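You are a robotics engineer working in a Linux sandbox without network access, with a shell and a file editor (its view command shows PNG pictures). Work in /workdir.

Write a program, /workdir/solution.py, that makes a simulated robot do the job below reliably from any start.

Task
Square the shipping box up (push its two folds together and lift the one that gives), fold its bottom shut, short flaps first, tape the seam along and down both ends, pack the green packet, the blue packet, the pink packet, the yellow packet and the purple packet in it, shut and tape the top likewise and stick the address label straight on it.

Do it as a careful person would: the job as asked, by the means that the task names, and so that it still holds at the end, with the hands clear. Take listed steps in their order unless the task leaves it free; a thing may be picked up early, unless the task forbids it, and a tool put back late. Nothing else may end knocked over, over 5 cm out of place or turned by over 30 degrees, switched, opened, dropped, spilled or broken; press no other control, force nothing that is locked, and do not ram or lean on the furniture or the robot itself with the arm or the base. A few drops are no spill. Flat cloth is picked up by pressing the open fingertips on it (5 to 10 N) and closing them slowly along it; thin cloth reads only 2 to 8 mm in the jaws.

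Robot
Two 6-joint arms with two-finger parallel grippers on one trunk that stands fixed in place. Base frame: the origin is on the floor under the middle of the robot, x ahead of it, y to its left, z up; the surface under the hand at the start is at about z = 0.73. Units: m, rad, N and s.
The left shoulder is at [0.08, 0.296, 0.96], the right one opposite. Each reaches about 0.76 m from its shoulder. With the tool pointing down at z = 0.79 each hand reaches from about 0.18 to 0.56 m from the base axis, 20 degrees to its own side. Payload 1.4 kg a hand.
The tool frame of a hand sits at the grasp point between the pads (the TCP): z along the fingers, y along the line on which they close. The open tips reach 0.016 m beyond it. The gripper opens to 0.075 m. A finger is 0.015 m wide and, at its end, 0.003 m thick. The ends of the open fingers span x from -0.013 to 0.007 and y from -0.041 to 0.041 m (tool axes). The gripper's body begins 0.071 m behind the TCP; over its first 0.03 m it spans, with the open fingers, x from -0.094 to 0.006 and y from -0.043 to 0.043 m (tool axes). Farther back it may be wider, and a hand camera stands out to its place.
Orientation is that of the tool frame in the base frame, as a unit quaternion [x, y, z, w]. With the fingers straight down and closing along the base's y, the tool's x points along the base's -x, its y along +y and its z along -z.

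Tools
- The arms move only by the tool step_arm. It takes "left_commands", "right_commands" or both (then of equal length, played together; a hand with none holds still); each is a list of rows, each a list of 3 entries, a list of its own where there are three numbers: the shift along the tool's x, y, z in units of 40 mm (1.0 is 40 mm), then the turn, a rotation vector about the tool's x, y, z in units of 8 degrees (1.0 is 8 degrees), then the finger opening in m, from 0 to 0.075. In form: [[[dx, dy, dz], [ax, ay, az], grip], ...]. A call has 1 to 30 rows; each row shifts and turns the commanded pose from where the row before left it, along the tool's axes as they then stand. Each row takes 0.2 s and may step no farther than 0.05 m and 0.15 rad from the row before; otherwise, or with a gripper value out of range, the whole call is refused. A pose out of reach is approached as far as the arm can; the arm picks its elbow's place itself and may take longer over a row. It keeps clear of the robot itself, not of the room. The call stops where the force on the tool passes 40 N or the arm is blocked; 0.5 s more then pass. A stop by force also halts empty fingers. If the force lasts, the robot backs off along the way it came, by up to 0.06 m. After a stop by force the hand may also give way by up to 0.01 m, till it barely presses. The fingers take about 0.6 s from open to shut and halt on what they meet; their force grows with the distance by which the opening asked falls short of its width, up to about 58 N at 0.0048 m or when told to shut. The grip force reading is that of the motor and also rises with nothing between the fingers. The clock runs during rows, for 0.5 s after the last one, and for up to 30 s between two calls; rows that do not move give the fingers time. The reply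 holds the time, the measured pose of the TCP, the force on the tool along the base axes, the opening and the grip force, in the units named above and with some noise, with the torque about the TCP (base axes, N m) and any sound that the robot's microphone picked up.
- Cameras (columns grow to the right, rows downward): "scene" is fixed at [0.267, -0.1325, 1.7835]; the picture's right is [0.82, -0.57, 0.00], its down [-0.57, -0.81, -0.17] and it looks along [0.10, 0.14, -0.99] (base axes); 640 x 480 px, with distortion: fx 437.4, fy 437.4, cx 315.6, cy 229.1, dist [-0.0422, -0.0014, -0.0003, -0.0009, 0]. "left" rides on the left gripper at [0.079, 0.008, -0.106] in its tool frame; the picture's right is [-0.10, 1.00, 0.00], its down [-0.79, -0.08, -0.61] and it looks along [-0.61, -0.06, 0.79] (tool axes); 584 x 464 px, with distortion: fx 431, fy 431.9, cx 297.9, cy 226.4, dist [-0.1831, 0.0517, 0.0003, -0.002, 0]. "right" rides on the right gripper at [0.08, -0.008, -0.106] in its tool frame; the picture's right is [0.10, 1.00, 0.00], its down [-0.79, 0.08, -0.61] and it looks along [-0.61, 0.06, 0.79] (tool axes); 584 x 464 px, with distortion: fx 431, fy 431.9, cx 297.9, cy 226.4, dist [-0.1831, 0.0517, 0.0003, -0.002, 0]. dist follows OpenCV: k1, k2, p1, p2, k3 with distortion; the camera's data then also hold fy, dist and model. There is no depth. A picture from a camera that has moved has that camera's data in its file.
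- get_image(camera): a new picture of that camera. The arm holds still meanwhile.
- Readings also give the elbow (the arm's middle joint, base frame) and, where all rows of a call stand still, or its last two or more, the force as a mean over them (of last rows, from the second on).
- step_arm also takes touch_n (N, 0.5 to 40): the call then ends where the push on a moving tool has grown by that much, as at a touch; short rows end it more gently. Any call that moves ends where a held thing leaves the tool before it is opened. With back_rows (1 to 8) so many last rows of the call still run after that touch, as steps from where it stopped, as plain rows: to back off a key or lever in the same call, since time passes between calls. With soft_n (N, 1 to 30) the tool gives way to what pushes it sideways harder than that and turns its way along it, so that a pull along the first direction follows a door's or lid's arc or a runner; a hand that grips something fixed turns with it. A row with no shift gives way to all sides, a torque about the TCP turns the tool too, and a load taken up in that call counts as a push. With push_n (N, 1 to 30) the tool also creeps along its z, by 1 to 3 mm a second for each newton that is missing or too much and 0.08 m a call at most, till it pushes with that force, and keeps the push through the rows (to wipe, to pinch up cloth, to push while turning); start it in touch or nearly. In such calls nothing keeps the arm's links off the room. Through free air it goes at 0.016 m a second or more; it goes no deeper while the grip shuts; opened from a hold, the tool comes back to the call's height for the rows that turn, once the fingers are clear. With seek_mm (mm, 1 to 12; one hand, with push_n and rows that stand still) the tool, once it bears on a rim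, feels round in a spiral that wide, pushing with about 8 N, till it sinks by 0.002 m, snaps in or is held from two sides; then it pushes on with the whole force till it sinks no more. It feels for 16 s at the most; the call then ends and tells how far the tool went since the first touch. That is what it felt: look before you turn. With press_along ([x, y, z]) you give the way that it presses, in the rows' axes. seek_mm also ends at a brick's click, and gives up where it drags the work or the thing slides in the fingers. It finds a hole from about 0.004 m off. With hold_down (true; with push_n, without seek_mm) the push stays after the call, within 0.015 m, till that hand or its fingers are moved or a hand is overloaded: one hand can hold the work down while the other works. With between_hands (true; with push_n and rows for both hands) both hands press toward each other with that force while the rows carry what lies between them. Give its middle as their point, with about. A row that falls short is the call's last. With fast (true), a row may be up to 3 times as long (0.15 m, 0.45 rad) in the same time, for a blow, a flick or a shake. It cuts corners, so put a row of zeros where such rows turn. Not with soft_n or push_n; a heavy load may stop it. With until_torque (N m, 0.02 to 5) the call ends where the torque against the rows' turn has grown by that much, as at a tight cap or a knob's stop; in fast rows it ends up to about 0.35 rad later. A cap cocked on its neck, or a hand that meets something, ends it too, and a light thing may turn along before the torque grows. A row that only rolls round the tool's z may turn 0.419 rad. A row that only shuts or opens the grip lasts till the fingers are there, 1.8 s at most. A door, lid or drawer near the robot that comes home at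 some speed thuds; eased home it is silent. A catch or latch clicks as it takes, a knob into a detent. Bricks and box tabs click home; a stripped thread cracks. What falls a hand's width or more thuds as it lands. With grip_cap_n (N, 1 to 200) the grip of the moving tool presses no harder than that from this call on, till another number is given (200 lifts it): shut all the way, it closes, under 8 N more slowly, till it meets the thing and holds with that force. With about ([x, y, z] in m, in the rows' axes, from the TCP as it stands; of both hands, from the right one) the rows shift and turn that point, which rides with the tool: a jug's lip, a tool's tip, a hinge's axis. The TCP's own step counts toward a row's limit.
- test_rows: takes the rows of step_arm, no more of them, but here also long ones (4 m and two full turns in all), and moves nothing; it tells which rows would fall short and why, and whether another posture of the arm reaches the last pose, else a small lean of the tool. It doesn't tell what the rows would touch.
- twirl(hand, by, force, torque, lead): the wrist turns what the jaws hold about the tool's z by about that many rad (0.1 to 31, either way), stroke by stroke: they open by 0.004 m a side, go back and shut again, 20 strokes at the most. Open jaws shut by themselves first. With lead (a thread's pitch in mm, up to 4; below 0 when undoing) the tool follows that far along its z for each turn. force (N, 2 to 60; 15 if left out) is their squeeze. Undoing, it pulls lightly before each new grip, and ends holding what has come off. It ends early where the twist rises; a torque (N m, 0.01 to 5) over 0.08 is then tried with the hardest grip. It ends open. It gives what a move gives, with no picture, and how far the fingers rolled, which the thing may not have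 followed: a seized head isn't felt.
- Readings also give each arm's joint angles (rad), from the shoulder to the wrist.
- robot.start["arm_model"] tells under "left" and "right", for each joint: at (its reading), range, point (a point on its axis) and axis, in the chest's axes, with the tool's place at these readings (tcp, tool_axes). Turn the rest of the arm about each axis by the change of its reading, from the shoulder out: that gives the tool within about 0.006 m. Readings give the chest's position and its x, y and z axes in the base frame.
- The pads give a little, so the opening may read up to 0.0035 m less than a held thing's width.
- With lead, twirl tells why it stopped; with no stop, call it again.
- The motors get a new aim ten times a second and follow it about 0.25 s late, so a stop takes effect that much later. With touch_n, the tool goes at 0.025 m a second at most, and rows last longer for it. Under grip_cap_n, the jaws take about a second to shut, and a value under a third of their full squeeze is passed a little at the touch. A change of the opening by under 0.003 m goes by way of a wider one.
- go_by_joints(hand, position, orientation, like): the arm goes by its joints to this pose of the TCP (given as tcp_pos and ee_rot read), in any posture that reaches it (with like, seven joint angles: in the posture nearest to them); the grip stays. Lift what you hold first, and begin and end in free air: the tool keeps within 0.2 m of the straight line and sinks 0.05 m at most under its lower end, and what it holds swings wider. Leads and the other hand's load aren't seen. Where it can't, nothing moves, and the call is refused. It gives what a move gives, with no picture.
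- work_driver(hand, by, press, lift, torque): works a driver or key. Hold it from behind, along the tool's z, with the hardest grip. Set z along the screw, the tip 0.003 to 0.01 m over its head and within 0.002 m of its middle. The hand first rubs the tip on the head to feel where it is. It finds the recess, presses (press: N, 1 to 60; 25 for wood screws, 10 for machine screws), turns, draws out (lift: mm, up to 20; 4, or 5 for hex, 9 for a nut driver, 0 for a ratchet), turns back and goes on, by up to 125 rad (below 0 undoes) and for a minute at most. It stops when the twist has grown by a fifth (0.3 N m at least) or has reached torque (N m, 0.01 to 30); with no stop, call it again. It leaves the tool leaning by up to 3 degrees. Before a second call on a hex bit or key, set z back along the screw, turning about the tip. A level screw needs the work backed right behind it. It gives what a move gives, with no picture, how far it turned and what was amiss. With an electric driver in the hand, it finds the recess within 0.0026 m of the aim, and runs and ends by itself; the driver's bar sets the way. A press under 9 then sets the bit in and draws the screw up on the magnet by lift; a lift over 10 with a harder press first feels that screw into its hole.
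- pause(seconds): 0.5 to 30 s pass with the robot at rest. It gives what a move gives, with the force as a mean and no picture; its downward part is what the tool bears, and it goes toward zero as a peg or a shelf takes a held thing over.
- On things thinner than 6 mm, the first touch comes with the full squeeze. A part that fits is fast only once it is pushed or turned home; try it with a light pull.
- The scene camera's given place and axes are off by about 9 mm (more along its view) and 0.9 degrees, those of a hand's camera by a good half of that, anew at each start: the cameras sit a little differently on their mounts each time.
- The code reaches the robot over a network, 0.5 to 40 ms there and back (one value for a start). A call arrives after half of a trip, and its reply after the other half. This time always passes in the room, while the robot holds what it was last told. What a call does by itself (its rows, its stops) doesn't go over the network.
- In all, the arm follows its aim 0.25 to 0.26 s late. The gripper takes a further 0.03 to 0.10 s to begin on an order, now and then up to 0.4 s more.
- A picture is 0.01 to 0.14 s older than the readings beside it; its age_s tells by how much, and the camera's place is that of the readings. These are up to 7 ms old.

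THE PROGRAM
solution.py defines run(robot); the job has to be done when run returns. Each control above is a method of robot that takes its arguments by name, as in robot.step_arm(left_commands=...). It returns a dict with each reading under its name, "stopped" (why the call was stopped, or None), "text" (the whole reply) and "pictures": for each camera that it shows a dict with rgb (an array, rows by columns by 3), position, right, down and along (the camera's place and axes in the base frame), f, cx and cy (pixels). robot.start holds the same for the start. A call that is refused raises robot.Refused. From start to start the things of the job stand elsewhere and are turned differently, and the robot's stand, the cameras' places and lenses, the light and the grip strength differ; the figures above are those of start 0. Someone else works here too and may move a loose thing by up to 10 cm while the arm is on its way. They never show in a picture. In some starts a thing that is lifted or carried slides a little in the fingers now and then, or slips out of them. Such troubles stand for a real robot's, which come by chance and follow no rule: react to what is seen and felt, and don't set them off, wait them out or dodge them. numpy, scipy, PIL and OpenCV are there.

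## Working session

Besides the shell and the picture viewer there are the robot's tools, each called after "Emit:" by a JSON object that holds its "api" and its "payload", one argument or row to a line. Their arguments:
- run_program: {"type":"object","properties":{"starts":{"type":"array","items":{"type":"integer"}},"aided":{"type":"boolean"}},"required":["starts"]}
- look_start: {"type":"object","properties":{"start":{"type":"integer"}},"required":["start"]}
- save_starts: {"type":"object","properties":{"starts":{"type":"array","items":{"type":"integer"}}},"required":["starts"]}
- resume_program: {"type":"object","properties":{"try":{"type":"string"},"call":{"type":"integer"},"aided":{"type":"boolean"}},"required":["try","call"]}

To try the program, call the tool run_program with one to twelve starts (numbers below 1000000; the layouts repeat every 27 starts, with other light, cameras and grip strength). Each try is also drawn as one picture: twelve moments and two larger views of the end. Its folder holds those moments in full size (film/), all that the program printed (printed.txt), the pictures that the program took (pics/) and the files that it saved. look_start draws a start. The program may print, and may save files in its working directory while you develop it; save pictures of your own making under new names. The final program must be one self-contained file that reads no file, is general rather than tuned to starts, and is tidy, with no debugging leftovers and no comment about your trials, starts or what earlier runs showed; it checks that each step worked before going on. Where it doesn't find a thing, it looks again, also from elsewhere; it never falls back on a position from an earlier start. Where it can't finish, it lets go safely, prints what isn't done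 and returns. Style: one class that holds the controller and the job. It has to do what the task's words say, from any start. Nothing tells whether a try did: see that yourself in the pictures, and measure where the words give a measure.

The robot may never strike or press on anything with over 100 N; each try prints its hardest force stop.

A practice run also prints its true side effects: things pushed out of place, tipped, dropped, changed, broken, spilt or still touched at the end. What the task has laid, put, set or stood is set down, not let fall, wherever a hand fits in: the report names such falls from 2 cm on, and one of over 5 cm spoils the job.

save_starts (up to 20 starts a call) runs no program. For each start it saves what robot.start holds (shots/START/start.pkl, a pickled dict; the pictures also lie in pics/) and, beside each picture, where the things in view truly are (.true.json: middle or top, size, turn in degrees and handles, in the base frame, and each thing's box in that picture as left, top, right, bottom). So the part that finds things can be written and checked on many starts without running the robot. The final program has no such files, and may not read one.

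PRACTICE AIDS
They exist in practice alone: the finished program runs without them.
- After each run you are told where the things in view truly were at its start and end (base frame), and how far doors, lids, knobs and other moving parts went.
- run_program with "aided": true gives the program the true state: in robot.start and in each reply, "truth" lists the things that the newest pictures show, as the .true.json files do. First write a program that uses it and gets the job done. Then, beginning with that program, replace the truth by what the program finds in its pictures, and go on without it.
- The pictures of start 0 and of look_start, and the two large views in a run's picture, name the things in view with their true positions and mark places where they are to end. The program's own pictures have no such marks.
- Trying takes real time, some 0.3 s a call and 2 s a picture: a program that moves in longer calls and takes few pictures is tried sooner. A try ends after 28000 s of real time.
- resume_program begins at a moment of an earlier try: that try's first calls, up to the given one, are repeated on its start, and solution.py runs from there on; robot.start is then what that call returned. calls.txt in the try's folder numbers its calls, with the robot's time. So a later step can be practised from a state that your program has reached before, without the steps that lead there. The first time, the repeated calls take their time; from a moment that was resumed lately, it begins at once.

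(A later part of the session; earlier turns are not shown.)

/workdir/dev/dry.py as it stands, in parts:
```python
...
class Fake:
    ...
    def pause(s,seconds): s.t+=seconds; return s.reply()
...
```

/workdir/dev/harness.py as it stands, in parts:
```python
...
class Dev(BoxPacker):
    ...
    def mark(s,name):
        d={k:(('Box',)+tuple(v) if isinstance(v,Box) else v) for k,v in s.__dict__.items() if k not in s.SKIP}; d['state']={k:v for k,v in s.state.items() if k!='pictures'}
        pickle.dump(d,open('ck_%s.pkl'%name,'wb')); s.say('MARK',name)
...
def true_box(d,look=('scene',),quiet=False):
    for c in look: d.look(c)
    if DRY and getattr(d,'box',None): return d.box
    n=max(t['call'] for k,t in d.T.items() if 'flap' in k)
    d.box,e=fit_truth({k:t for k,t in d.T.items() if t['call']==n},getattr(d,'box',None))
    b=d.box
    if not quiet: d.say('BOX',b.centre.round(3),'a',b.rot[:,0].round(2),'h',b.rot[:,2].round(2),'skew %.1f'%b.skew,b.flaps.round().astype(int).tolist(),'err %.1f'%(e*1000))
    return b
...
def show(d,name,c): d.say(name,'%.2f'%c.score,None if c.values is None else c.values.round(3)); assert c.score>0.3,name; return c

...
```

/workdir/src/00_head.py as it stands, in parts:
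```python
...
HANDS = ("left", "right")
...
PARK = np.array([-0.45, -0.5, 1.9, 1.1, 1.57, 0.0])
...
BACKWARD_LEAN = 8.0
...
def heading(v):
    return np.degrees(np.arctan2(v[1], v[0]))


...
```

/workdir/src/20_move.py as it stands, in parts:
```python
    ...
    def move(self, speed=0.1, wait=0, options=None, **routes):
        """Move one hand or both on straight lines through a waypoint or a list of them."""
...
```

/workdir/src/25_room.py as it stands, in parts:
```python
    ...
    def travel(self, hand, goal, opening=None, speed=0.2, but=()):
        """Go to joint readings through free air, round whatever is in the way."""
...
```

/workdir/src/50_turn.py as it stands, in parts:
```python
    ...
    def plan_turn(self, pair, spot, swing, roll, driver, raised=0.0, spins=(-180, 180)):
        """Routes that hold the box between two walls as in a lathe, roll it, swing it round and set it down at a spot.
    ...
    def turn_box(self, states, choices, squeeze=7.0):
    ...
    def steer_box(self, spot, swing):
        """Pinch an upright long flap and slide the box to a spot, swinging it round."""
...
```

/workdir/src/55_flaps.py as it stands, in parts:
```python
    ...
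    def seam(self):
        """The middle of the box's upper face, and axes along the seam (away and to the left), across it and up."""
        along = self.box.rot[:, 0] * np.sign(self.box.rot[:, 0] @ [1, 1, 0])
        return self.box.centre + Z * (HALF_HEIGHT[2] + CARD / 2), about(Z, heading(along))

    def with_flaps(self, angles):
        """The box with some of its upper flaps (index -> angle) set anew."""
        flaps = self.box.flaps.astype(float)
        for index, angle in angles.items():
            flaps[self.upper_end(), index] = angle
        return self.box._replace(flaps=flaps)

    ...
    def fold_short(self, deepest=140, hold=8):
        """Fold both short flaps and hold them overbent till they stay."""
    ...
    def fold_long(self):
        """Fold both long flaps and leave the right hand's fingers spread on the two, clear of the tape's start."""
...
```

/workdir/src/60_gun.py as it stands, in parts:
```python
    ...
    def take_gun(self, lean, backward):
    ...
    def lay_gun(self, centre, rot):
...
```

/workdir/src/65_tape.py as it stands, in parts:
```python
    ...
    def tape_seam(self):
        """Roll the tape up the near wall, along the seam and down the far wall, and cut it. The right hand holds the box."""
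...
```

```bash
cd /workdir; cat dev/harness.py dev/mk.py dev/dry.py dev/e13.py dev/e14.py dev/e17.py dev/t_pick.py
```

```text
# ======================= development harness =======================
import pickle, time, base64, zlib, traceback, copy
np.set_printoptions(precision=4,suppress=True,linewidth=200)
DEV=[]; DRY=False
class Spy:
    def __init__(s,robot,dev): s.r=robot; s.start=robot.start; s.Refused=robot.Refused; s.dev=dev
    def __getattr__(s,name):
        def call(**kw):
            r=getattr(s.r,name)(**kw); s.dev.heard(name,kw,r); return r
        return call
class Dev(BoxPacker):
    SKIP=('robot','state','records','out','T')
    def __init__(s,robot,saved=None):
        DEV[:]=[s]; s.records=[]; s.out=open('log.txt','w'); s.T={}; s.calls=0; s.tag=''
        if saved and 'calls' in saved:
            s.adrift=set(); s.random=np.random.default_rng(0); s.box=None; s.things={}; s.cargo={h:np.zeros((0,5)) for h in HANDS}
            s.robot=Spy(robot,s); s.state=robot.start if 'left_tcp_pos' in robot.start else saved['state']
            s.__dict__.update({k:(Box(*v[1:]) if isinstance(v,tuple) and len(v) and isinstance(v[0],str) and v[0]=='Box' else v) for k,v in saved.items() if k not in s.SKIP})
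        else:
            BoxPacker.__init__(s,Spy(robot,s))
            if saved: s.__dict__.update(saved)
        s.see(robot.start)
    def plain(s,keys): return {k:(('Box',)+tuple(v) if isinstance(v,Box) else copy.copy(v)) for k,v in s.__dict__.items() if k in keys}
    def see(s,r):
        for t in r.get('truth') or []: s.T[t['name'].replace('shipping box ','')]=dict(t,call=s.calls)
    def say(s,*a):
        print('#%d'%s.calls,*a,file=s.out,flush=True)
    def heard(s,name,kw,r):
        s.calls+=1; s.see(r)
        s.records.append(dict(n=s.calls,name=name,kw=kw,aim=copy.deepcopy(s.aim),goal=copy.deepcopy(s.goal),load=dict(s.load),push=dict(s.push),lead=dict(s.lead),more=s.plain(('grip','things','gun','held','cargo','box','adrift')),reply={k:v for k,v in r.items() if k!='pictures'}))
        if 'left_tcp_pos' in r and name!='test_rows':
            s.state=r; o='%.1f'%r['clock']
            for h in HANDS:
                if h+'_commands' in kw or kw.get('hand')==h:
                    p,R=s.pose(h); g,G=s.target(h)
                    o+=' |%s %s e%s %.1fd F%s g%.1f/%.0f'%(h[0],p.round(3),((p-g)*1000).round(1),np.degrees(np.linalg.norm(turn_of(R@G.T))),s.effort(h).round(1),r[h+'_finger_gap']*1000,r[h+'_finger_force'])
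            extra=[l for l in r['text'].split('\n') if not l.startswith(('clock','left_','right_','chest','left joints','right joints','stops so far'))]
            s.say(o,r['stopped'] or '',' '.join(extra))
    def look(s,name):
        v=BoxPacker.look(s,name)
        cv2.imwrite('v%04d_%s.png'%(s.calls,name),v['rgb'][:,:,::-1])
        s.records[-1]['view']={k:x for k,x in v.items() if k!='rgb'}; v['n']=s.calls
        return v
    def tell(s,*cams):
        for c in cams or ('scene',): s.look(c)
        b=s.T.get('shipping box')
        if b: s.say('BOX',b['centre'],'yaw',b['yaw'],'tilt',b['tilt'],'' if b['call']==s.calls else 'OLD',' '.join('%s=%.0f'%(k.replace(' bottom flap','B').replace(' top flap','T').replace(' wall','W'),t['now']) for k,t in sorted(s.T.items()) if 'now' in t and t['call']>s.calls-3))
    def mark(s,name):
        d={k:(('Box',)+tuple(v) if isinstance(v,Box) else v) for k,v in s.__dict__.items() if k not in s.SKIP}; d['state']={k:v for k,v in s.state.items() if k!='pictures'}
        pickle.dump(d,open('ck_%s.pkl'%name,'wb')); s.say('MARK',name)
def run(robot):
    saved=None
    if SAVED:
        saved=pickle.loads(zlib.decompress(base64.b64decode(SAVED)))
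        if 'calls' not in saved: saved=saved.get(tuple(np.round(robot.start['pictures']['scene']['position'],3)))
    d=Dev(robot,saved)
    try: main(d)
    except Exception: print(traceback.format_exc()[-900:]); d.say(traceback.format_exc())
    finally:
        d.mark('end'); pickle.dump(d.records,open('rec.pkl','wb'))
def vantage(d,hand,P,dirn,r,up=None):
    dirn=unit(dirn); mp,mr=d.mount[hand]; best=None
    for a in range(0,360,15):
        C=axes(dirn,X if abs(dirn[0])<0.9 else Y)@about(Z,a); R=C@mr.T; p=P-dirn*r-R@mp
        q=d.inverse(hand,p,R)
        if d.slack(q)<0.05: continue
        m=d.slack(q)+ (R[2,0]*0.2)
        if p[2]>0.8 and (best is None or m>best[0]): best=(m,p,R)
    return best and best[1:]
def true_blocks(d,skip=()):
    B={}
    for k,t in d.T.items():
        if k.endswith('packet') or k in('address label',): B[k]=(np.array(t['centre']),about(Z,t['yaw']),np.array(t['size'])/2)
    l=d.T['address label']; R=about(Z,l['yaw']+90); B['feeder']=(np.array(l['centre'])+R@[0.026,0,-0.0375],R,np.array([0.06,0.06,0.0375]))
    g=d.T.get('red tape gun') or dict(centre=[0.474,0.409,0.759],yaw=10); R=about(Z,g['yaw']); c=np.array(g['centre'])
    B['handle']=(c+R@[-0.093,-0.017,0],R,np.array([0.062,0.018,0.016])); B['head']=(c+R@[0.06,0,0],R,np.array([0.094,0.0625,0.029]))
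    return {k:v for k,v in B.items() if k not in skip}
TABLE_BLOCK=(np.array([0.5,0,TABLE-0.5]),np.eye(3),np.array([2,2,0.5]))
def tool(lean_x,lean_y,y=Y,frame=np.eye(3)):
    """fingers pointing down, leaning toward +x and +y by so many degrees"""
    return frame@axes([np.tan(np.radians(lean_x)),np.tan(np.radians(lean_y)),-1],np.array(y,float))
def tip(p,R,g=None,f=(0,0,0)): return Way(np.array(p)-R[:,2]*0.015,R,g,np.array(f,float))
def box_frame(d):
    b=d.T['shipping box']; c=np.array(b['centre']); F=about(Z,b['yaw']+90); c[2]=TABLE
    return c,F
def theta(d):
    t=max((d.T[k] for k in('left wall','right wall') if k in d.T),key=lambda t:t['call']); return t['now']
def gun_axes(t,a):
    a=np.radians(a); u=-Z*np.cos(a)+t*np.sin(a); v=-Z*np.sin(a)-t*np.cos(a); return np.column_stack([u,v,np.cross(u,v)])
def gun_truth(d):
    g=d.T.get('red tape gun') or dict(centre=[0.474,0.409,0.759],yaw=10)
    return np.array(g['centre']),about(Z,g['yaw'])
WALLS=('left','right','front','back')
def fit_truth(T,last=None):
    """Box from truth entries"""
    sk=[t['now'] if k!='back wall' else 180-t['now'] for k,t in T.items() if k.endswith(' wall')]
    sk=np.mean(sk) if sk else last.skew
    fl=np.zeros((2,4)) if last is None else last.flaps.copy()
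    for e,en in enumerate(('bottom','top')):
        for i,w in enumerate(WALLS):
            if f'{w} {en} flap' in T: fl[e,i]=T[f'{w} {en} flap']['now']
    P=BoxPacker.panels(Box(np.zeros(3),np.eye(3),sk,fl)); A=[];B=[]
    for i,w in enumerate(WALLS):
        k='shipping box' if w=='front' else w+' wall'
        if k in T: A.append(P[i][0]); B.append(T[k]['centre'])
        for e,en in enumerate(('bottom','top')):
            t=T.get(f'{w} {en} flap')
            if t: c,R,h=P[4+4*e+i]; A+=[c,c-R[:,1]*h[1]]; B+=[t['centre'],t['pivot']]
    A,B=np.array(A),np.array(B)
    a,b=A.mean(0),B.mean(0); U,_,Vt=np.linalg.svd((B-b).T@(A-a)); R=U@np.diag([1,1,np.linalg.det(U@Vt)])@Vt
    return Box(b-R@a,R,sk,fl),np.abs((A-a)@R.T+b-B).max()
def true_box(d,look=('scene',),quiet=False):
    for c in look: d.look(c)
    if DRY and getattr(d,'box',None): return d.box
    n=max(t['call'] for k,t in d.T.items() if 'flap' in k)
    d.box,e=fit_truth({k:t for k,t in d.T.items() if t['call']==n},getattr(d,'box',None))
    b=d.box
    if not quiet: d.say('BOX',b.centre.round(3),'a',b.rot[:,0].round(2),'h',b.rot[:,2].round(2),'skew %.1f'%b.skew,b.flaps.round().astype(int).tolist(),'err %.1f'%(e*1000))
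    return b
def gap_tips(d):
    (p,R),(q,S)=d.pose('left'),d.pose('right'); return np.linalg.norm(p+R[:,2]*0.015-q-S[:,2]*0.015)
def true_things(d):
    B=true_blocks(d); d.things={k:[v] for k,v in B.items() if k not in('handle','head')}; d.set_gun(*gun_truth(d))
def show(d,name,c): d.say(name,'%.2f'%c.score,None if c.values is None else c.values.round(3)); assert c.score>0.3,name; return c

def start_truth(d):
    d.swing(left=PARK,right=PARK); d.look('scene')
    if 'red tape gun' not in d.T and not DRY:
        d.swing(left=d.posture('left',*vantage(d,'left',np.array([0.48,0.45,0.76]),np.array([0.5,0,-1]),0.33))); d.look('left'); assert 'red tape gun' in d.T; d.look('scene')
    true_things(d); return true_box(d,())

def slips(d):
    b=true_box(d,()); o=[]
    for h in HANDS:
        c,R,_=min(d.panels(b)[:4],key=lambda p:abs((d.tips(h)-p[0])@p[1][:,2])); o.append(((d.tips(h)-c)@R*1000).round(0))
    d.say('   tips on walls',*o)
def where(d):
    c,G=d.gun_pose(); m,F=d.seam(); p=d.roller()
    d.say('   roller',(p*1000).round(1),'force',(F.T@d.effort('left',c+G@ROLLER-d.pose('left')[0])).round(1),'tilt %.0f'%np.degrees(np.arcsin(G[:,0]@F[:,0])))
#!/usr/bin/env python3
"""mk.py exp.py [checkpoint.pkl | cal | runs/X@call]"""
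import sys,glob,pickle,base64,zlib,os
import numpy as np
src=''.join(open(f).read() for f in sorted(glob.glob('/workdir/src/*.py')))
saved=''
if len(sys.argv)>2:
    a=sys.argv[2]
    if '@' in a:
        R,n=a.split('@'); n=int(n); cks=[pickle.load(open(f,'rb')) for f in glob.glob(R+'/ck_*.pkl')]
        d=min((c for c in cks if c['calls']>=n),key=lambda c:c['calls'])
        rec=[r for r in pickle.load(open(R+'/rec.pkl','rb')) if r['n']<=n]; r=rec[-1]; assert r['n']==n
        d.update({k:r[k] for k in('aim','goal','load','push','lead')}); d.update(r.get('more',{})); d['calls']=n
        d['state']=[x for x in rec if 'left_tcp_pos' in x['reply'] and x['name']!='test_rows'][-1]['reply']
        if 'more' not in r:
            for h in('left','right'): d['grip'][h]=[x['kw'][h+'_commands'][-1][2] for x in rec if h+'_commands' in x['kw']][-1]
        raw=pickle.dumps(d)
    else: raw=open('/workdir/dev/cal.pkl' if a=='cal' else a,'rb').read()
    saved=base64.b64encode(zlib.compress(raw)).decode()
    d=pickle.loads(raw)
    if 'calls' in d: print('resume at call',d['calls'])
open('/workdir/solution.py','w').write(src+open('/workdir/dev/harness.py').read()+open(sys.argv[1]).read()+'\nSAVED=%r\n'%saved)
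compile(open('/workdir/solution.py').read(),'s','exec')
#!/usr/bin/env python3
"""dry.py start : run solution.py against an ideal fake robot (reach checks only)"""
import sys,os,pickle,json,types,tempfile
import numpy as np
st=int(sys.argv[1])
src=open('/workdir/solution.py').read(); G={}; exec(compile(src,'solution.py','exec'),G)
start=pickle.load(open(f'/workdir/shots/{st}/start.pkl','rb'))
T=[]
for c in ['scene','left','right']: T+=json.load(open(f'/workdir/shots/{st}/pics/000_{c}.true.json'))['things']
start['truth']=T
class Fake:
    Refused=Exception
    def __init__(s): s.start=dict(start); s.t=0; 'resume' in sys.argv and s.start.pop('left_tcp_pos')
    def reply(s):
        d=G['DEV'][0]; r=dict(start); r.pop('truth'); r['text']=''; r['stopped']=None; r['clock']=s.t
        for h in ('left','right'):
            q=np.zeros(7); q[G['JOINTS']]=d.goal[h]; r[h+'_joint angles']=list(q); r[h+'_finger_gap']=max(d.grip[h],0.003)
        return r
    def step_arm(s,**k):
        for h in ('left','right'):
            for row in k.get(h+'_commands',[]):
                m=3 if k.get('fast') else 1
                assert np.linalg.norm(row[0])*0.04<=0.05*m and np.radians(np.linalg.norm(row[1])*8)<=0.15*m,('row too long',row)
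        s.t+=0.5+0.2*max(len(k.get(h+'_commands',[])) for h in ('left','right')); return s.reply()
    def go_by_joints(s,**k): return s.reply()
    def pause(s,seconds): s.t+=seconds; return s.reply()
    def get_image(s,camera): return dict(pictures={camera:start['pictures'][camera]},text='')
os.makedirs('/tmp/dry',exist_ok=True); os.chdir('/tmp/dry')
f=Fake(); G['DRY']=True; G['run'](f); print('dry: %.0f s, %d calls'%(f.t,G['DEV'][0].calls))
def main(d):
    b=start_truth(d)
    o,F=d.flat_frame(b); d.park_gun(o[1]+0.19)
    o0,F0=o+[-0.03,0.11,0],np.eye(3)
    d.slide_flat(o0,F0)
    if DRY: d.box=b._replace(centre=b.centre+o0-o)
    for h in (0.006,0.0075,0.0045,0.006):
        b=true_box(d)
        if d.square_once(h,np.array([0.38,0.18])) or DRY: break
    if DRY: d.box=d.set_on_table(Box(np.array([0.38,0.18,0]),about(Z,-1)@np.column_stack([Y,Z,X]),91,np.zeros((2,4))))
    b=true_box(d); d.mark('squared')
    st,c=d.plan_turn((0,1),(0.38,0.18),0,90,'right'); show(d,'l',c['left']); show(d,'r',c['right'])
    d.turn_box(st,c); b=true_box(d); d.mark('stood')
    d.steer_box(np.array([0.39,0.06]),25-heading(b.rot[:,0])); b=true_box(d); d.mark('yawed')
    d.fold_short(); true_box(d); d.mark('short')
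    if DRY: d.box=d.with_flaps({0:90,1:90})
    d.set_held(d.gun_grasp(BACKWARD_LEAN,True))
    clear=np.vstack([d.body('left',d.inverse('left',*w[:2]),0.022) for w in d.tape_route(0,-25,-45)[:5]])
    d.load['left'],d.cargo['left']=None,np.zeros((0,5))
    d.fold_long(clear); true_box(d); d.mark('long')
    if DRY: d.box=d.with_flaps({2:90,3:90})
    d.take_gun(BACKWARD_LEAN,True)
    r=d.tape_route(0,-25,-45,4)
    d.travel('left',d.posture('left',*r[0][:2]),speed=0.15); true_box(d,('scene','left','right')); d.mark('gun')
    tape1(d)
def where(d):
    c,G=d.gun_pose(); m,F=d.seam(); true_box(d,()); d.say('roller',(F.T@(c+G@ROLLER-m)*1000).round(1),'force',(F.T@d.effort('left',c+G@ROLLER-d.pose('left')[0])).round(1))
def tape1(d):
    r=d.tape_route(0,-25,-45,4); z=d.tape_route(0,-25,-45,0)
    d.move(0.025,left=[z[1],r[1]],wait=2); where(d); d.look('left')
    d.move(0.04,left=r[2]); where(d); d.look('left')
    d.move(0.03,left=r[3:5]); where(d); d.look('left'); d.look('scene')
    p,R=d.target('right'); d.move(0.06,right=Way(p+Z*0.02-R[:,2]*0.04,R))
    m,F=d.seam()
    v=vantage(d,'right',m-F[:,0]*0.06,F@np.array([0.45,1,-0.6]),0.3); d.travel('right',d.posture('right',*v)); d.look('right'); where(d)
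    d.move(0.05,left=d.roller_way(0,0,-15,0,4)); where(d); d.look('right'); d.look('scene')
    d.move(0.05,left=r[5:7]); where(d); d.look('right'); d.look('scene'); d.mark('far')
    others=np.vstack([d.body('left',d.inverse('left',*w[:2])) for w in r[6:]])
    c=show(d,'hold',d.choose('right',lambda *a:[d.press_way(*a,0,0.03),d.press_way(*a,force=5)],[-0.08,20,42],[-0.02,55,80],others=[others]*2))
    d.travel('right',c.path[0]); d.move(0.03,right=c.route[1])
    d.move(0.03,left=r[7:9]); where(d)
    d.move(0.03,left=r[9]); where(d); d.look('scene'); d.look('left'); d.mark('down')
    for a in (-35,-25,-15):
        d.move(0.03,left=d.roller_way(LENGTH/2+CARD,-TAIL,a,90,2)); where(d); d.look('left')
    d.move(0.03,left=d.roller_way(LENGTH/2+CARD+0.04,-TAIL,-15,90,0)); where(d); d.look('left'); d.look('scene')
def main(d):
    b=true_box(d)
    st,c=d.plan_turn((0,1),(0.38,0.15),0,90,'left',spins=(60,120)); show(d,'l',c['left']); show(d,'r',c['right'])
    d.turn_box(st,c); b=true_box(d); d.mark('stood'); assert abs(b.skew-90)<10
    d.fold_short(140,12)
    if DRY: d.box=d.with_flaps({0:90,1:90})
    d.travel('left',PARK); b=true_box(d); d.mark('short')
    assert d.box.flaps[0,:2].min()>50
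    d.steer_box(np.array([0.39,0.06]),25-heading(b.rot[:,0])); b=true_box(d); d.mark('yawed'); assert abs(heading(b.rot[:,0])-25)<10
    d.set_held(d.gun_grasp(BACKWARD_LEAN,True))
    clear=np.vstack([d.body('left',d.inverse('left',*w[:2]),0.022) for w in d.tape_route(0,-25,-45)[:5]])
    d.load['left'],d.cargo['left']=None,np.zeros((0,5))
    d.fold_long(clear); true_box(d); d.mark('long')
    if DRY: d.box=d.with_flaps({2:90,3:90})
    assert d.box.flaps[0,2:].min()>70
    d.take_gun(BACKWARD_LEAN,True)
    true_box(d); r=d.tape_route(0,-25,-45,4)
    d.travel('left',d.posture('left',*r[0][:2]),speed=0.15); true_box(d,('scene','left','right')); d.mark('gun')
    tape1(d)
def where(d):
    c,G=d.gun_pose(); m,F=d.seam(); true_box(d,()); d.say('roller',(F.T@(c+G@ROLLER-m)*1000).round(1),'force',(F.T@d.effort('left',c+G@ROLLER-d.pose('left')[0])).round(1))
def tape1(d):
    r=d.tape_route(0,-25,-45,4); z=d.tape_route(0,-25,-45,0); E=LENGTH/2+CARD
    d.move(0.025,left=[z[1],r[1]],wait=2); where(d); d.look('left')
    d.move(0.04,left=r[2]); where(d); d.look('left')
    d.move(0.03,left=r[3:5]+[d.roller_way(-E+0.025,0,0,0,10)]); where(d); d.look('left'); d.look('scene')
    p,R=d.target('right'); d.move(0.06,right=[Way(p,R),Way(p+Z*0.02-R[:,2]*0.04,R)]); where(d)
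    m,F=d.seam()
    v=vantage(d,'right',m-F[:,0]*0.06,F@np.array([0.6,1,-0.8]),0.3); d.travel('right',d.posture('right',*v)); d.look('right'); where(d)
    d.move(0.05,left=d.roller_way(0.02,0,0,0,10)); where(d); d.look('right'); d.look('scene')
    d.move(0.05,left=[d.roller_way(0.08,0,-10,0,8),r[6]]); where(d); d.look('right'); d.look('scene'); d.mark('far')
    others=np.vstack([d.body('left',d.inverse('left',*w[:2])) for w in r[6:]]); m,F=d.seam()
    c=show(d,'hold',d.choose('right',lambda s,*a:[d.astride(m+F@[s,-0.025,0.03],*a),d.astride(m+F@[s,-0.025,0.002],*a,-Z*8)],[-0.06,30,42],[0.0,52,80],others=[others]*2))
    d.travel('right',c.path[0]); d.move(0.03,right=c.route[1])
    d.move(0.03,left=r[7:9]); where(d)
    d.move(0.03,left=r[9]); where(d); d.look('scene'); d.look('left'); d.mark('down')
    for a in (-35,-25,-15):
        d.move(0.03,left=d.roller_way(E,-TAIL,a,90,2)); where(d); d.look('left')
    d.move(0.03,left=d.roller_way(E+0.04,-TAIL,-15,90,0)); where(d); d.look('left'); d.look('scene')
def roll(d,spot,swing,raised):
    best=max((d.plan_turn((2,3),spot,swing,90,drv,raised) for drv in HANDS*2),key=lambda p:min(c.score for c in p[1].values()))
    for h,c in best[1].items(): show(d,h,c)
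    d.turn_box(*best); return true_box(d)
def main(d):
    true_box(d); d.lay_gun(*d.gun_rest)
    roll(d,(0.39,0.16),-8,0); d.mark('side')
    b=roll(d,(0.38,0.11),8,0.015); d.mark('upright'); assert b.rot[2,2]>0.99
    for hold in (5,10,20):
        d.fold_short(112,hold) if hold==5 else again(d,hold)
    if DRY: d.box=d.with_flaps({0:90,1:90})
    d.mark('short2')
    d.travel('left',PARK); true_box(d)
    d.fold_long(); true_box(d); d.mark('long2')
    if DRY: d.box=d.with_flaps({2:90,3:90})
    assert d.box.flaps[1,2:].min()>80
    d.take_gun(BACKWARD_LEAN,True); d.tape_seam(); d.lay_gun(*d.gun_rest); d.travel('right',PARK); true_box(d); d.mark('taped2')
def again(d,hold):
    d.move(0.1,**{h:r[5:] for h,r in d.last.items()}); true_box(d,())
    d.state=d.robot.pause(seconds=hold); true_box(d,())
    d.move(0.1,**{h:[w._replace(push=np.zeros(3)) for w in r[-2:3:-1]] for h,r in d.last.items()}); true_box(d,())
Dev.SKIP+=('last',)
exec(open('/workdir/dev/core.py').read())
NAMES=('green','blue','pink','yellow','purple')
def world(i):
    b=offline(0); T=truth(i); b.box=None
    for n in NAMES:
        t=T[n+' packet']; b.things[n]=[(np.array(t['centre']),about(Z,t['yaw']),np.array(t['size'])/2)]
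    l=T['address label']; R=about(Z,l['yaw']+90); b.things['feeder']=[(np.array(l['centre'])+R@[0.026,0,-0.0375],R,np.array([0.06,0.06,0.0375]))]
    x=max(T[n+' packet']['centre'][0] for n in NAMES)+0.045; R=about(Y,36)
    b.things['card']=[(np.array([x,0.1,TABLE])+R@[0.003,0,0.165],R,np.array([0.003,0.25,0.165]))]
    return b,T
if __name__=='__main__':
  for i in range(27):
    b,T=world(i); o='%2d '%i
    for n in NAMES:
        c,R,h=b.things.pop(n)[0]; best=None
        if h[1]>h[0]: R=R@about(Z,90); h=h[[1,0,2]]
        for hand in HANDS:
            if SIDE[hand]*c[1]<-0.1: continue
            for spin in (0,180):
                def route(lean,off,side):
                    t=R@about(Z,spin+off)@leaning(lean,side); p=c+Z*(h[2]-0.018)+t[:,2]*[1,1,0]*0.008
                    return [touch(p+Z*0.05,t,0.072),touch(p,t,0.072)]
                ch=b.choose(hand,route,[-60,-20,-10],[60,20,10],tries=120)
                if best is None or ch.score>best[0]: best=(ch.score,hand[0],ch.values)
        o+=' %s%5.1f L%3.0f o%3.0f|'%(best[1],best[0],*best[2][:2])
    print(o,flush=True)
```

View /workdir/start0/pics/000_scene.png

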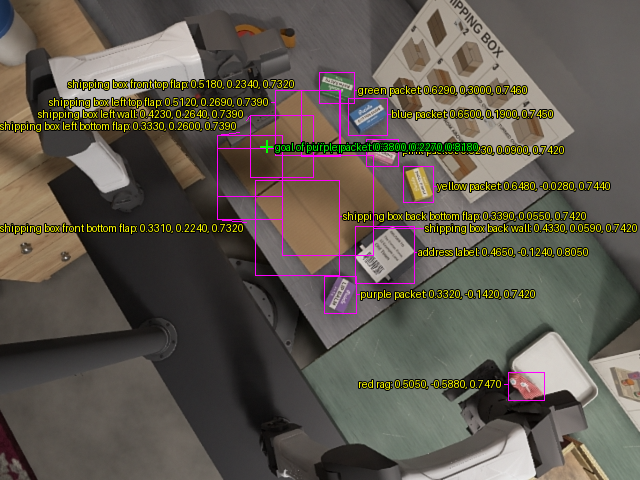

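View /workdir/runs/042_start9/film.png

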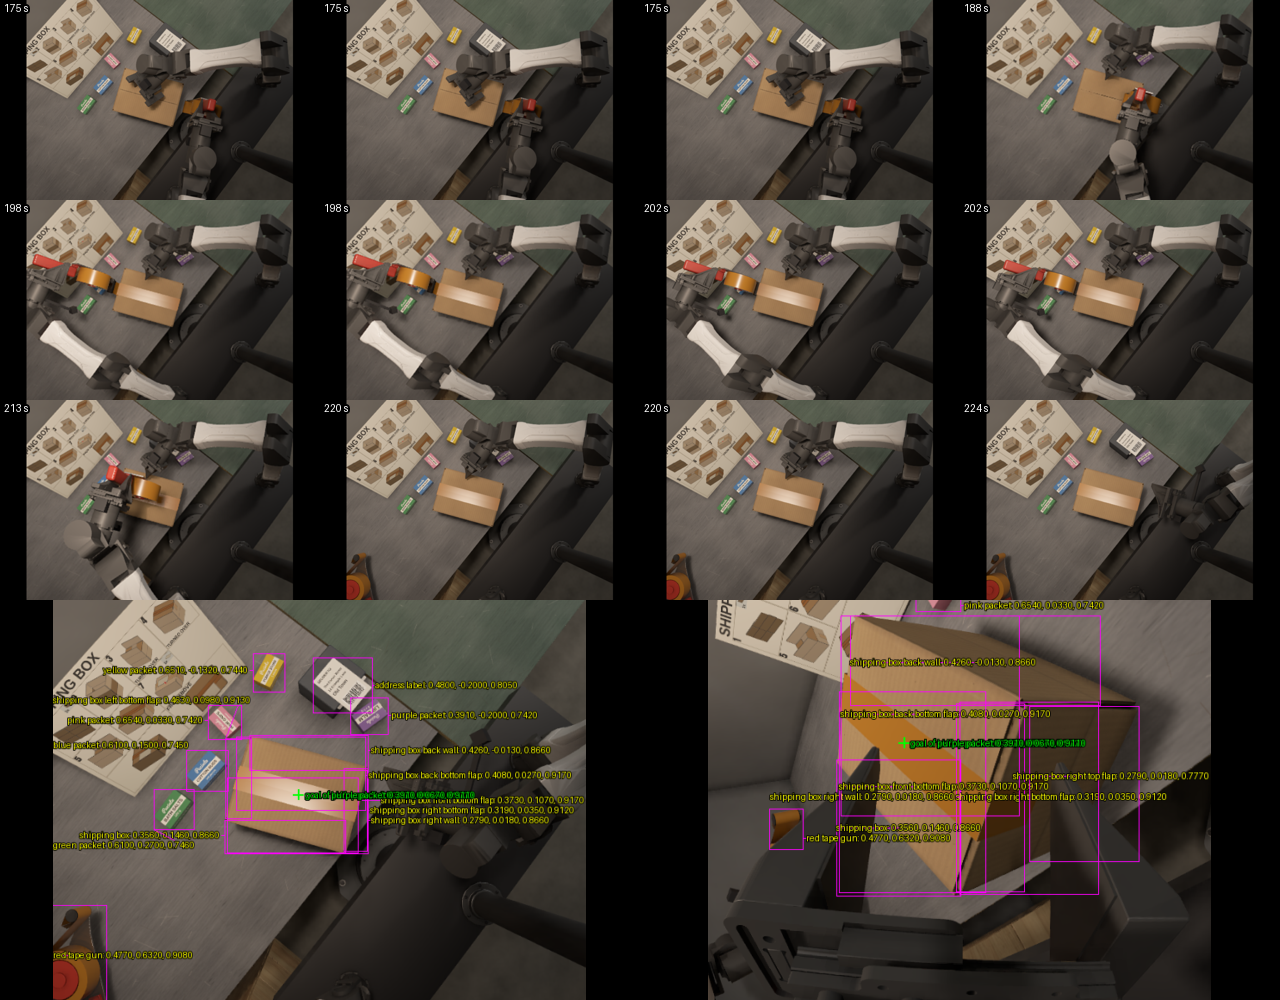

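```bash
cd /workdir; cat > dev/e17.py <<'EOF'
def roll(d,spot,swing,raised):
    best=max((d.plan_turn((2,3),spot,swing,90,drv,raised) for drv in HANDS*2),key=lambda p:min(c.score for c in p[1].values()))
    for h,c in best[1].items(): show(d,h,c)
    d.turn_box(*best); return true_box(d)
def main(d):
    true_box(d); d.lay_gun(*d.gun_rest)
    roll(d,(0.39,0.16),-8,0); d.mark('side')
    b=roll(d,(0.38,0.11),8,0.015); d.mark('upright'); assert b.rot[2,2]>0.99
    d.travel('right',PARK)
    d.steer_box(np.array([0.37,0.14]),80-heading(d.seam()[1][:,0])); true_box(d); d.mark('steered')
    for hold in (5,10,20):
        d.fold_short(115,hold) if hold==5 else again(d,hold)
    true_box(d)
def again(d,hold):
    d.move(0.1,**{h:r[5:] for h,r in d.last.items()}); true_box(d,())
    d.state=d.robot.pause(seconds=hold); true_box(d,())
    d.move(0.1,**{h:[w._replace(push=np.zeros(3)) for w in r[-2:3:-1]] for h,r in d.last.items()}); true_box(d,())
Dev.SKIP+=('last',)
EOF
python3 dev/mk.py dev/e17.py runs/042_start9/ck_end.pkl; time python3 dev/dry.py 9 resume; grep -v '|' /tmp/dry/log.txt | grep -v tips | head -30
```

```text
resume at call 101
dry: 122 s, 149 calls
#108 right 1.35 [-30.691  30.012  22.752]
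#108 left 1.50 [-9.105  4.89  15.582]
#118 MARK side
#118 left 1.20 [-56.904 -24.093 -42.   ]
#118 right 1.50 [ 82.003 -27.824  35.457]
#128 MARK upright
#129 steer left 1.5 [0. 0.]
#136 MARK steered
#136 short 0.8787525680964706 [104.6228  13.3588  58.2913 -33.1899  40.4191 -27.0928] 1.413899213775027 [-190.0339   10.3684   52.8332  -12.3203    7.7234    8.3167]
#141 82.7  
#144 96.5  
#147 120.3  
#149 MARK end
real	0m13.448s
user	0m13.559s
sys	0m0.036s
```

Emit:
{"api": "resume_program", "payload": {
  "try": "runs/042_start9",
  "call": 101,
  "aided": true
}}

```text
start 9: the program ran to its end; ended at 363 s after 48 calls; force stops 0; side effects: none; picture: runs/043_start9/film.png
truly, at the start (base frame, m): shipping box middle [0.415, 0.185, 0.732], turned -90.0 degrees; green packet middle [0.61, 0.27, 0.746], turned -87.0 degrees; shipping box inside top [0.37, 0.185, 0.818], turned -90.0 degrees; blue packet middle [0.61, 0.15, 0.745], turned -92.0 degrees; pink packet middle [0.654, 0.033, 0.742], turned -7.0 degrees; yellow packet middle [0.651, -0.132, 0.744], turned -78.0 degrees; purple packet middle [0.391, -0.2, 0.742], turned 75.0 degrees; address label middle [0.48, -0.2, 0.805], turned -90.0 degrees; shipping box back bottom flap middle [0.321, 0.015, 0.742], turned to 0.0 degrees (shut 90.0, open 0.0); shipping box back wall middle [0.415, 0.015, 0.742], turned to 178.0 degrees (shut 90.0, open 0.0); shipping box left bottom flap middle [0.325, 0.22, 0.739], turned to 0.0 degrees (shut 90.0, open 0.0); shipping box back top flap middle [0.509, 0.015, 0.742], turned to 0.0 degrees (shut 90.0, open 0.0); label feeder middle [0.506, -0.2, 0.767], turned -90.0 degrees; shipping box front bottom flap middle [0.321, 0.185, 0.732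], turned to 0.0 degrees (shut 90.0, open 0.0); shipping box left wall middle [0.415, 0.22, 0.739], turned to 2.0 degrees (shut 90.0, open 0.0); shipping box left top flap middle [0.505, 0.22, 0.739], turned to 0.0 degrees (shut 90.0, open 0.0)
truly, at the end (base frame, m): shipping box middle [0.285, 0.155, 0.782], turned 80.0 degrees; green packet middle [0.61, 0.27, 0.746], turned -87.0 degrees; shipping box inside top [0.371, 0.139, 0.738], turned 80.0 degrees; blue packet middle [0.61, 0.15, 0.745], turned -92.0 degrees; pink packet middle [0.654, 0.033, 0.742], turned -7.0 degrees; yellow packet middle [0.651, -0.132, 0.744], turned -78.0 degrees; purple packet middle [0.391, -0.2, 0.742], turned 75.0 degrees; address label middle [0.48, -0.2, 0.805], turned -90.0 degrees; shipping box left top flap middle [0.356, 0.061, 0.838], turned to 77.5 degrees (shut 90.0, open 0.0); shipping box right top flap middle [0.385, 0.218, 0.839], turned to 76.9 degrees (shut 90.0, open 0.0); shipping box left wall middle [0.349, 0.02, 0.782], turned to 90.0 degrees (shut 90.0, open 0.0); shipping box right wall middle [0.393, 0.259, 0.782], turned to 90.0 degrees (shut 90.0, open 0.0); shipping box front top flap middle [0.286, 0.155, 0.876], turned to 0.7 degrees (shut 90.0, open 0.0); shipping box back top flap middle [0.456, 0.124, 0.876], turned to 0.0 degrees (shut 90.0, open 0.0); shipping box left bottom flap middle [0.357, 0.062, 0.736], turned to 89.8 degrees (shut 90.0, open 0.0); shipping box right bottom flap middle [0.385, 0.217, 0.736], turned to 89.8 degrees (shut 90.0, open 0.0)
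truly, parts that move: shipping box back bottom flap turns from 90 (shut) to 0 (open) degrees: 0 at the start, 0 to 90.3 on the way, 90 at the end; shipping box back wall turns from 90 (shut) to 0 (open) degrees: 178 at the start, 90 to 178 on the way, 90 at the end; shipping box left bottom flap turns from 90 (shut) to 0 (open) degrees: 0 at the start, 0 to 90.9 on the way, 89.8 at the end; shipping box back top flap turns from 90 (shut) to 0 (open) degrees: 0 at the start, 0 to 0 on the way, 0 at the end; shipping box front bottom flap turns from 90 (shut) to 0 (open) degrees: 0 at the start, 0 to 90.3 on the way, 90.1 at the end; shipping box left wall turns from 90 (shut) to 0 (open) degrees: 2 at the start, 2 to 90 on the way, 90 at the end; shipping box left top flap turns from 90 (shut) to 0 (open) degrees: 0 at the start, 0 to 128 on the way, 77.5 at the end; shipping box right bottom flap turns from 90 (shut) to 0 (open) degrees: 91.3 at the start, 89.8 to 91.3 on the way, 89.8 at the end
```

```bash
cd /workdir; grep -v '|' runs/043_start9/log.txt | cut -c1-200 | tail -70
```

```text
#102 BOX [0.391 0.067 0.866] a [ 0.92  0.4  -0.  ] h [-0.  0. -1.] skew 90.0 [[91, 91, 90, 90], [0, 0, 0, 0]] err 0.5
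#108 right 1.34 [-30.691  30.012  22.752]
#108 left 1.50 [-9.105  4.89  15.582]
#111 BOX [0.392 0.067 0.866] a [0.92 0.4  0.  ] h [ 0. -0. -1.] skew 90.0 [[91, 91, 90, 90], [0, 0, 0, 0]] err 0.6
#111    tips on walls [-0.  1.  2.] [3. 2. 2.]
#112 BOX [0.392 0.067 0.896] a [ 0.91  0.41 -0.02] h [-0.02  0.   -1.  ] skew 90.0 [[90, 91, 90, 90], [0, 0, 0, 0]] err 0.7
#112    tips on walls [0. 1. 2.] [3. 1. 2.]
#113 BOX [0.391 0.098 0.936] a [ 0.79  0.34 -0.51] h [-0.48 -0.17 -0.86] skew 90.0 [[90, 91, 90, 90], [0, 0, 0, 0]] err 0.7
#113    tips on walls [4. 1. 2.] [3. 3. 3.]
#114 BOX [0.391 0.13  0.932] a [ 0.46  0.18 -0.87] h [-0.83 -0.26 -0.49] skew 90.0 [[90, 91, 90, 90], [0, 0, 0, 0]] err 0.6
#114    tips on walls [5. 1. 1.] [4. 2. 3.]
#115 BOX [0.39  0.162 0.885] a [-0.01 -0.01 -1.  ] h [-0.96 -0.27  0.01] skew 90.0 [[90, 90, 90, 90], [0, 0, 0, 0]] err 0.6
#115    tips on walls [ 6. -2.  1.] [3. 3. 2.]
#116 BOX [0.388 0.163 0.854] a [-0.01 -0.   -1.  ] h [-0.96 -0.28  0.01] skew 90.0 [[90, 90, 90, 90], [0, 0, 0, 0]] err 0.7
#116    tips on walls [ 6. -2.  1.] [3. 3. 2.]
#118 BOX [0.388 0.163 0.853] a [-0.  0. -1.] h [-0.96 -0.29 -0.  ] skew 90.0 [[91, 90, 90, 90], [0, 0, 1, 0]] err 0.9
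#118 MARK side
#118 left 1.27 [-57.622 -22.925 -42.   ]
#118 right 1.20 [ 97.051 -31.177  27.036]
#121 BOX [0.39  0.163 0.853] a [-0.  0. -1.] h [-0.96 -0.29 -0.  ] skew 90.0 [[91, 90, 90, 90], [0, 0, 1, 0]] err 0.7
#121    tips on walls [ 1. 18.  2.] [ 3. 14.  3.]
#122 BOX [0.39  0.162 0.879] a [-0.02  0.   -1.  ] h [-0.96 -0.29  0.01] skew 90.0 [[91, 90, 90, 90], [0, 0, 1, 0]] err 0.6
#122    tips on walls [ 1. 18.  2.] [ 3. 14.  3.]
#123 BOX [0.389 0.144 0.887] a [-0.47 -0.16 -0.87] h [-0.82 -0.28  0.49] skew 90.0 [[91, 90, 90, 90], [0, 0, 1, 0]] err 0.6
#123    tips on walls [ 2. 19.  3.] [ 4. 14.  4.]
#124 BOX [0.384 0.125 0.858] a [-0.81 -0.31 -0.5 ] h [-0.46 -0.19  0.86] skew 90.0 [[91, 90, 90, 90], [0, 0, 1, 0]] err 0.7
#124    tips on walls [ 3. 19.  3.] [ 6. 16.  3.]
#125 BOX [0.381 0.107 0.806] a [-0.92 -0.39 -0.02] h [-0.01 -0.03  1.  ] skew 90.0 [[91, 90, 90, 90], [0, 0, 1, 0]] err 0.6
#125    tips on walls [ 4. 19.  4.] [ 7. 18.  4.]
#126 BOX [0.382 0.107 0.782] a [-0.91 -0.41 -0.  ] h [-0.  0.  1.] skew 90.0 [[91, 90, 90, 90], [0, 0, 1, 0]] err 0.6
#126    tips on walls [ 3. 19.  4.] [ 6. 17.  3.]
#128 BOX [0.382 0.107 0.783] a [-0.91 -0.41 -0.  ] h [-0.  0.  1.] skew 90.0 [[90, 90, 90, 90], [0, 0, 1, 0]] err 0.6
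#128 MARK upright
#129 steer left 1.5 [0. 0.]
#136 BOX [0.37  0.141 0.782] a [-0.17 -0.98 -0.  ] h [ 0. -0.  1.] skew 90.0 [[90, 90, 90, 90], [0, 0, 1, 0]] err 0.4
#136 MARK steered
#136 short 1.3418867656598497 [-200.        9.4759   44.5129  -11.6246   25.1833   -7.7465] 1.5 [-194.981    38.2262   68.6982    1.6698   41.8364    9.3971]
#139 BOX [0.371 0.138 0.782] a [-0.18 -0.98  0.  ] h [-0.  0.  1.] skew 90.0 [[90, 90, 90, 90], [50, 48, 1, 0]] err 0.7
#140 BOX [0.371 0.138 0.782] a [-0.18 -0.98  0.  ] h [-0.  0.  1.] skew 90.0 [[90, 90, 90, 90], [122, 124, 1, 0]] err 0.7
#141 321.9  
#141 BOX [0.371 0.138 0.782] a [-0.18 -0.98 -0.  ] h [-0. -0.  1.] skew 90.0 [[90, 90, 90, 90], [122, 124, 1, 0]] err 0.7
#142 BOX [0.371 0.138 0.782] a [-0.18 -0.98  0.  ] h [-0.  0.  1.] skew 90.0 [[90, 90, 90, 90], [72, 73, 1, 0]] err 0.6
#143 BOX [0.371 0.139 0.782] a [-0.18 -0.98  0.  ] h [-0.  0.  1.] skew 90.0 [[90, 90, 90, 90], [126, 126, 1, 0]] err 0.8
#144 336.5  
#144 BOX [0.371 0.139 0.782] a [-0.18 -0.98  0.  ] h [-0.  0.  1.] skew 90.0 [[90, 90, 90, 90], [126, 127, 1, 0]] err 0.7
#145 BOX [0.371 0.139 0.782] a [-0.18 -0.98 -0.  ] h [-0. -0.  1.] skew 90.0 [[90, 90, 90, 90], [76, 77, 1, 0]] err 0.6
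#146 BOX [0.371 0.139 0.782] a [-0.18 -0.98  0.  ] h [-0.  0.  1.] skew 90.0 [[90, 90, 90, 90], [128, 127, 1, 0]] err 0.6
#147 361.0  
#147 BOX [0.371 0.139 0.782] a [-0.18 -0.98 -0.  ] h [-0.  0.  1.] skew 90.0 [[90, 90, 90, 90], [128, 127, 1, 0]] err 0.7
#148 BOX [0.371 0.14  0.782] a [-0.18 -0.98 -0.  ] h [-0. -0.  1.] skew 90.0 [[90, 90, 90, 90], [78, 77, 1, 0]] err 0.8
#149 BOX [0.371 0.139 0.782] a [-0.18 -0.98  0.  ] h [-0.  0.  1.] skew 90.0 [[90, 90, 90, 90], [78, 77, 1, 0]] err 0.7
#149 MARK end
```

View /workdir/runs/043_start9/film.png

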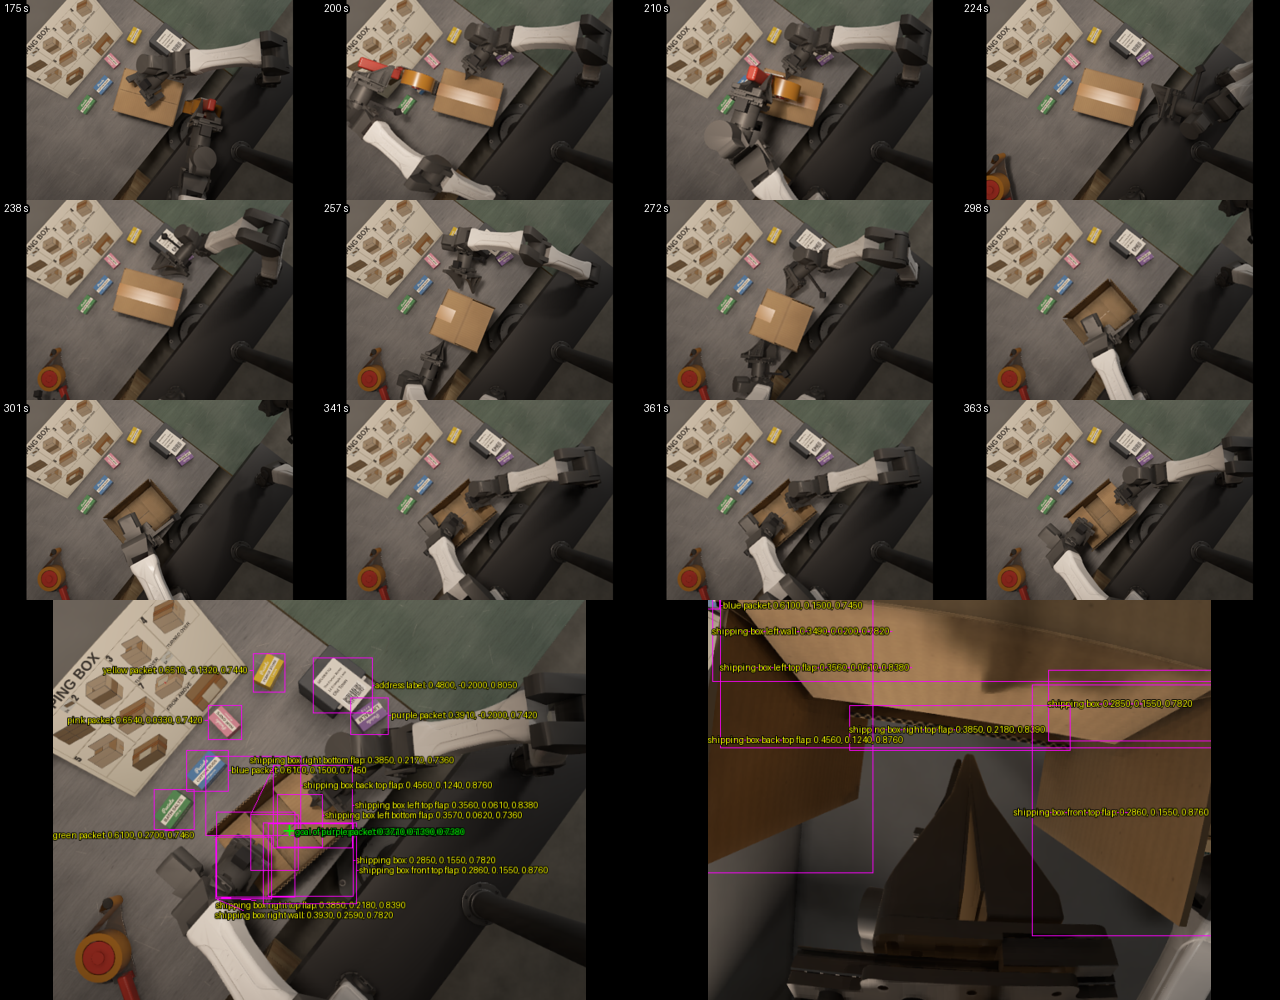

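```bash
cd /workdir
cat > dev/e18.py <<'EOF'
def main(d):
    true_box(d)
    d.fold_short(106,3)
    if DRY: d.box=d.with_flaps({0:65,1:65})
    d.travel('right',PARK); d.travel('left',PARK); true_box(d)
    d.steer_box(np.array([0.39,0.06]),25-heading(d.seam()[1][:,0])); true_box(d); d.mark('yawed')
    d.fold_long(); true_box(d); d.mark('long2')
    if DRY: d.box=d.with_flaps({0:90,1:90,2:90,3:90})
    assert d.box.flaps[1,2:].min()>80
    d.take_gun(BACKWARD_LEAN,True); d.tape_seam(); d.lay_gun(*d.gun_rest); d.travel('right',PARK); true_box(d); d.mark('taped2')
Dev.SKIP+=('last',)
EOF
python3 dev/mk.py dev/e18.py runs/043_start9/ck_steered.pkl; time python3 dev/dry.py 9 resume; grep -v '|' /tmp/dry/log.txt | grep -v tips | head -30
```

```text
resume at call 136
Traceback (most recent call last):
  File "solution.py", line 1156, in run
    try: main(d)
         ~~~~^^^
  File "solution.py", line 1248, in main
    d.take_gun(BACKWARD_LEAN,True); d.tape_seam(); d.lay_gun(*d.gun_rest); d.travel('right',PARK); true_box(d); d.mark('taped2')
                                    ~~~~~~~~~~~^^
  File "solution.py", line 1086, in tape_seam
    raise Setback("the roller didn't get onto the box")
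Setback: the roller didn't get onto the box

dry: 73 s, 169 calls
#137 short 1.091159406503734 [-46.5536  33.4353  52.2847  -8.0167  18.0679   0.6745] 1.5 [-194.981    38.2262   68.6982    1.6698   41.8364    9.3971]
#142 13.8  
#146 steer left 1.5 [0. 0.]
#153 MARK yawed
#153 long 1.0232190638339664 [70.2948 24.3291 53.9792 42.4544 32.3346 37.3948] 0.855853726399954 [ 0.09   52.     50.9639 58.9072 19.6806]
#161 MARK long2
#165 hold 0.9670272456124225 [ 0.0267 93.66   30.    ]
#168    roller [-135.6    0.1  -55.1] force [ 5.  -1.6 -1.7] tilt -0
#169    roller [-135.6    0.     7.9] force [2.4 0.8 0.9] tilt -0
#169 Traceback (most recent call last):
  File "solution.py", line 1156, in run
    try: main(d)
         ~~~~^^^
  File "solution.py", line 1248, in main
    d.take_gun(BACKWARD_LEAN,True); d.tape_seam(); d.lay_gun(*d.gun_rest); d.travel('right',PARK); true_box(d); d.mark('taped2')
                                    ~~~~~~~~~~~^^
  File "solution.py", line 1086, in tape_seam
    raise Setback("the roller didn't get onto the box")
Setback: the roller didn't get onto the box

#169 MARK end
real	0m11.062s
user	0m10.784s
sys	0m0.424s
```

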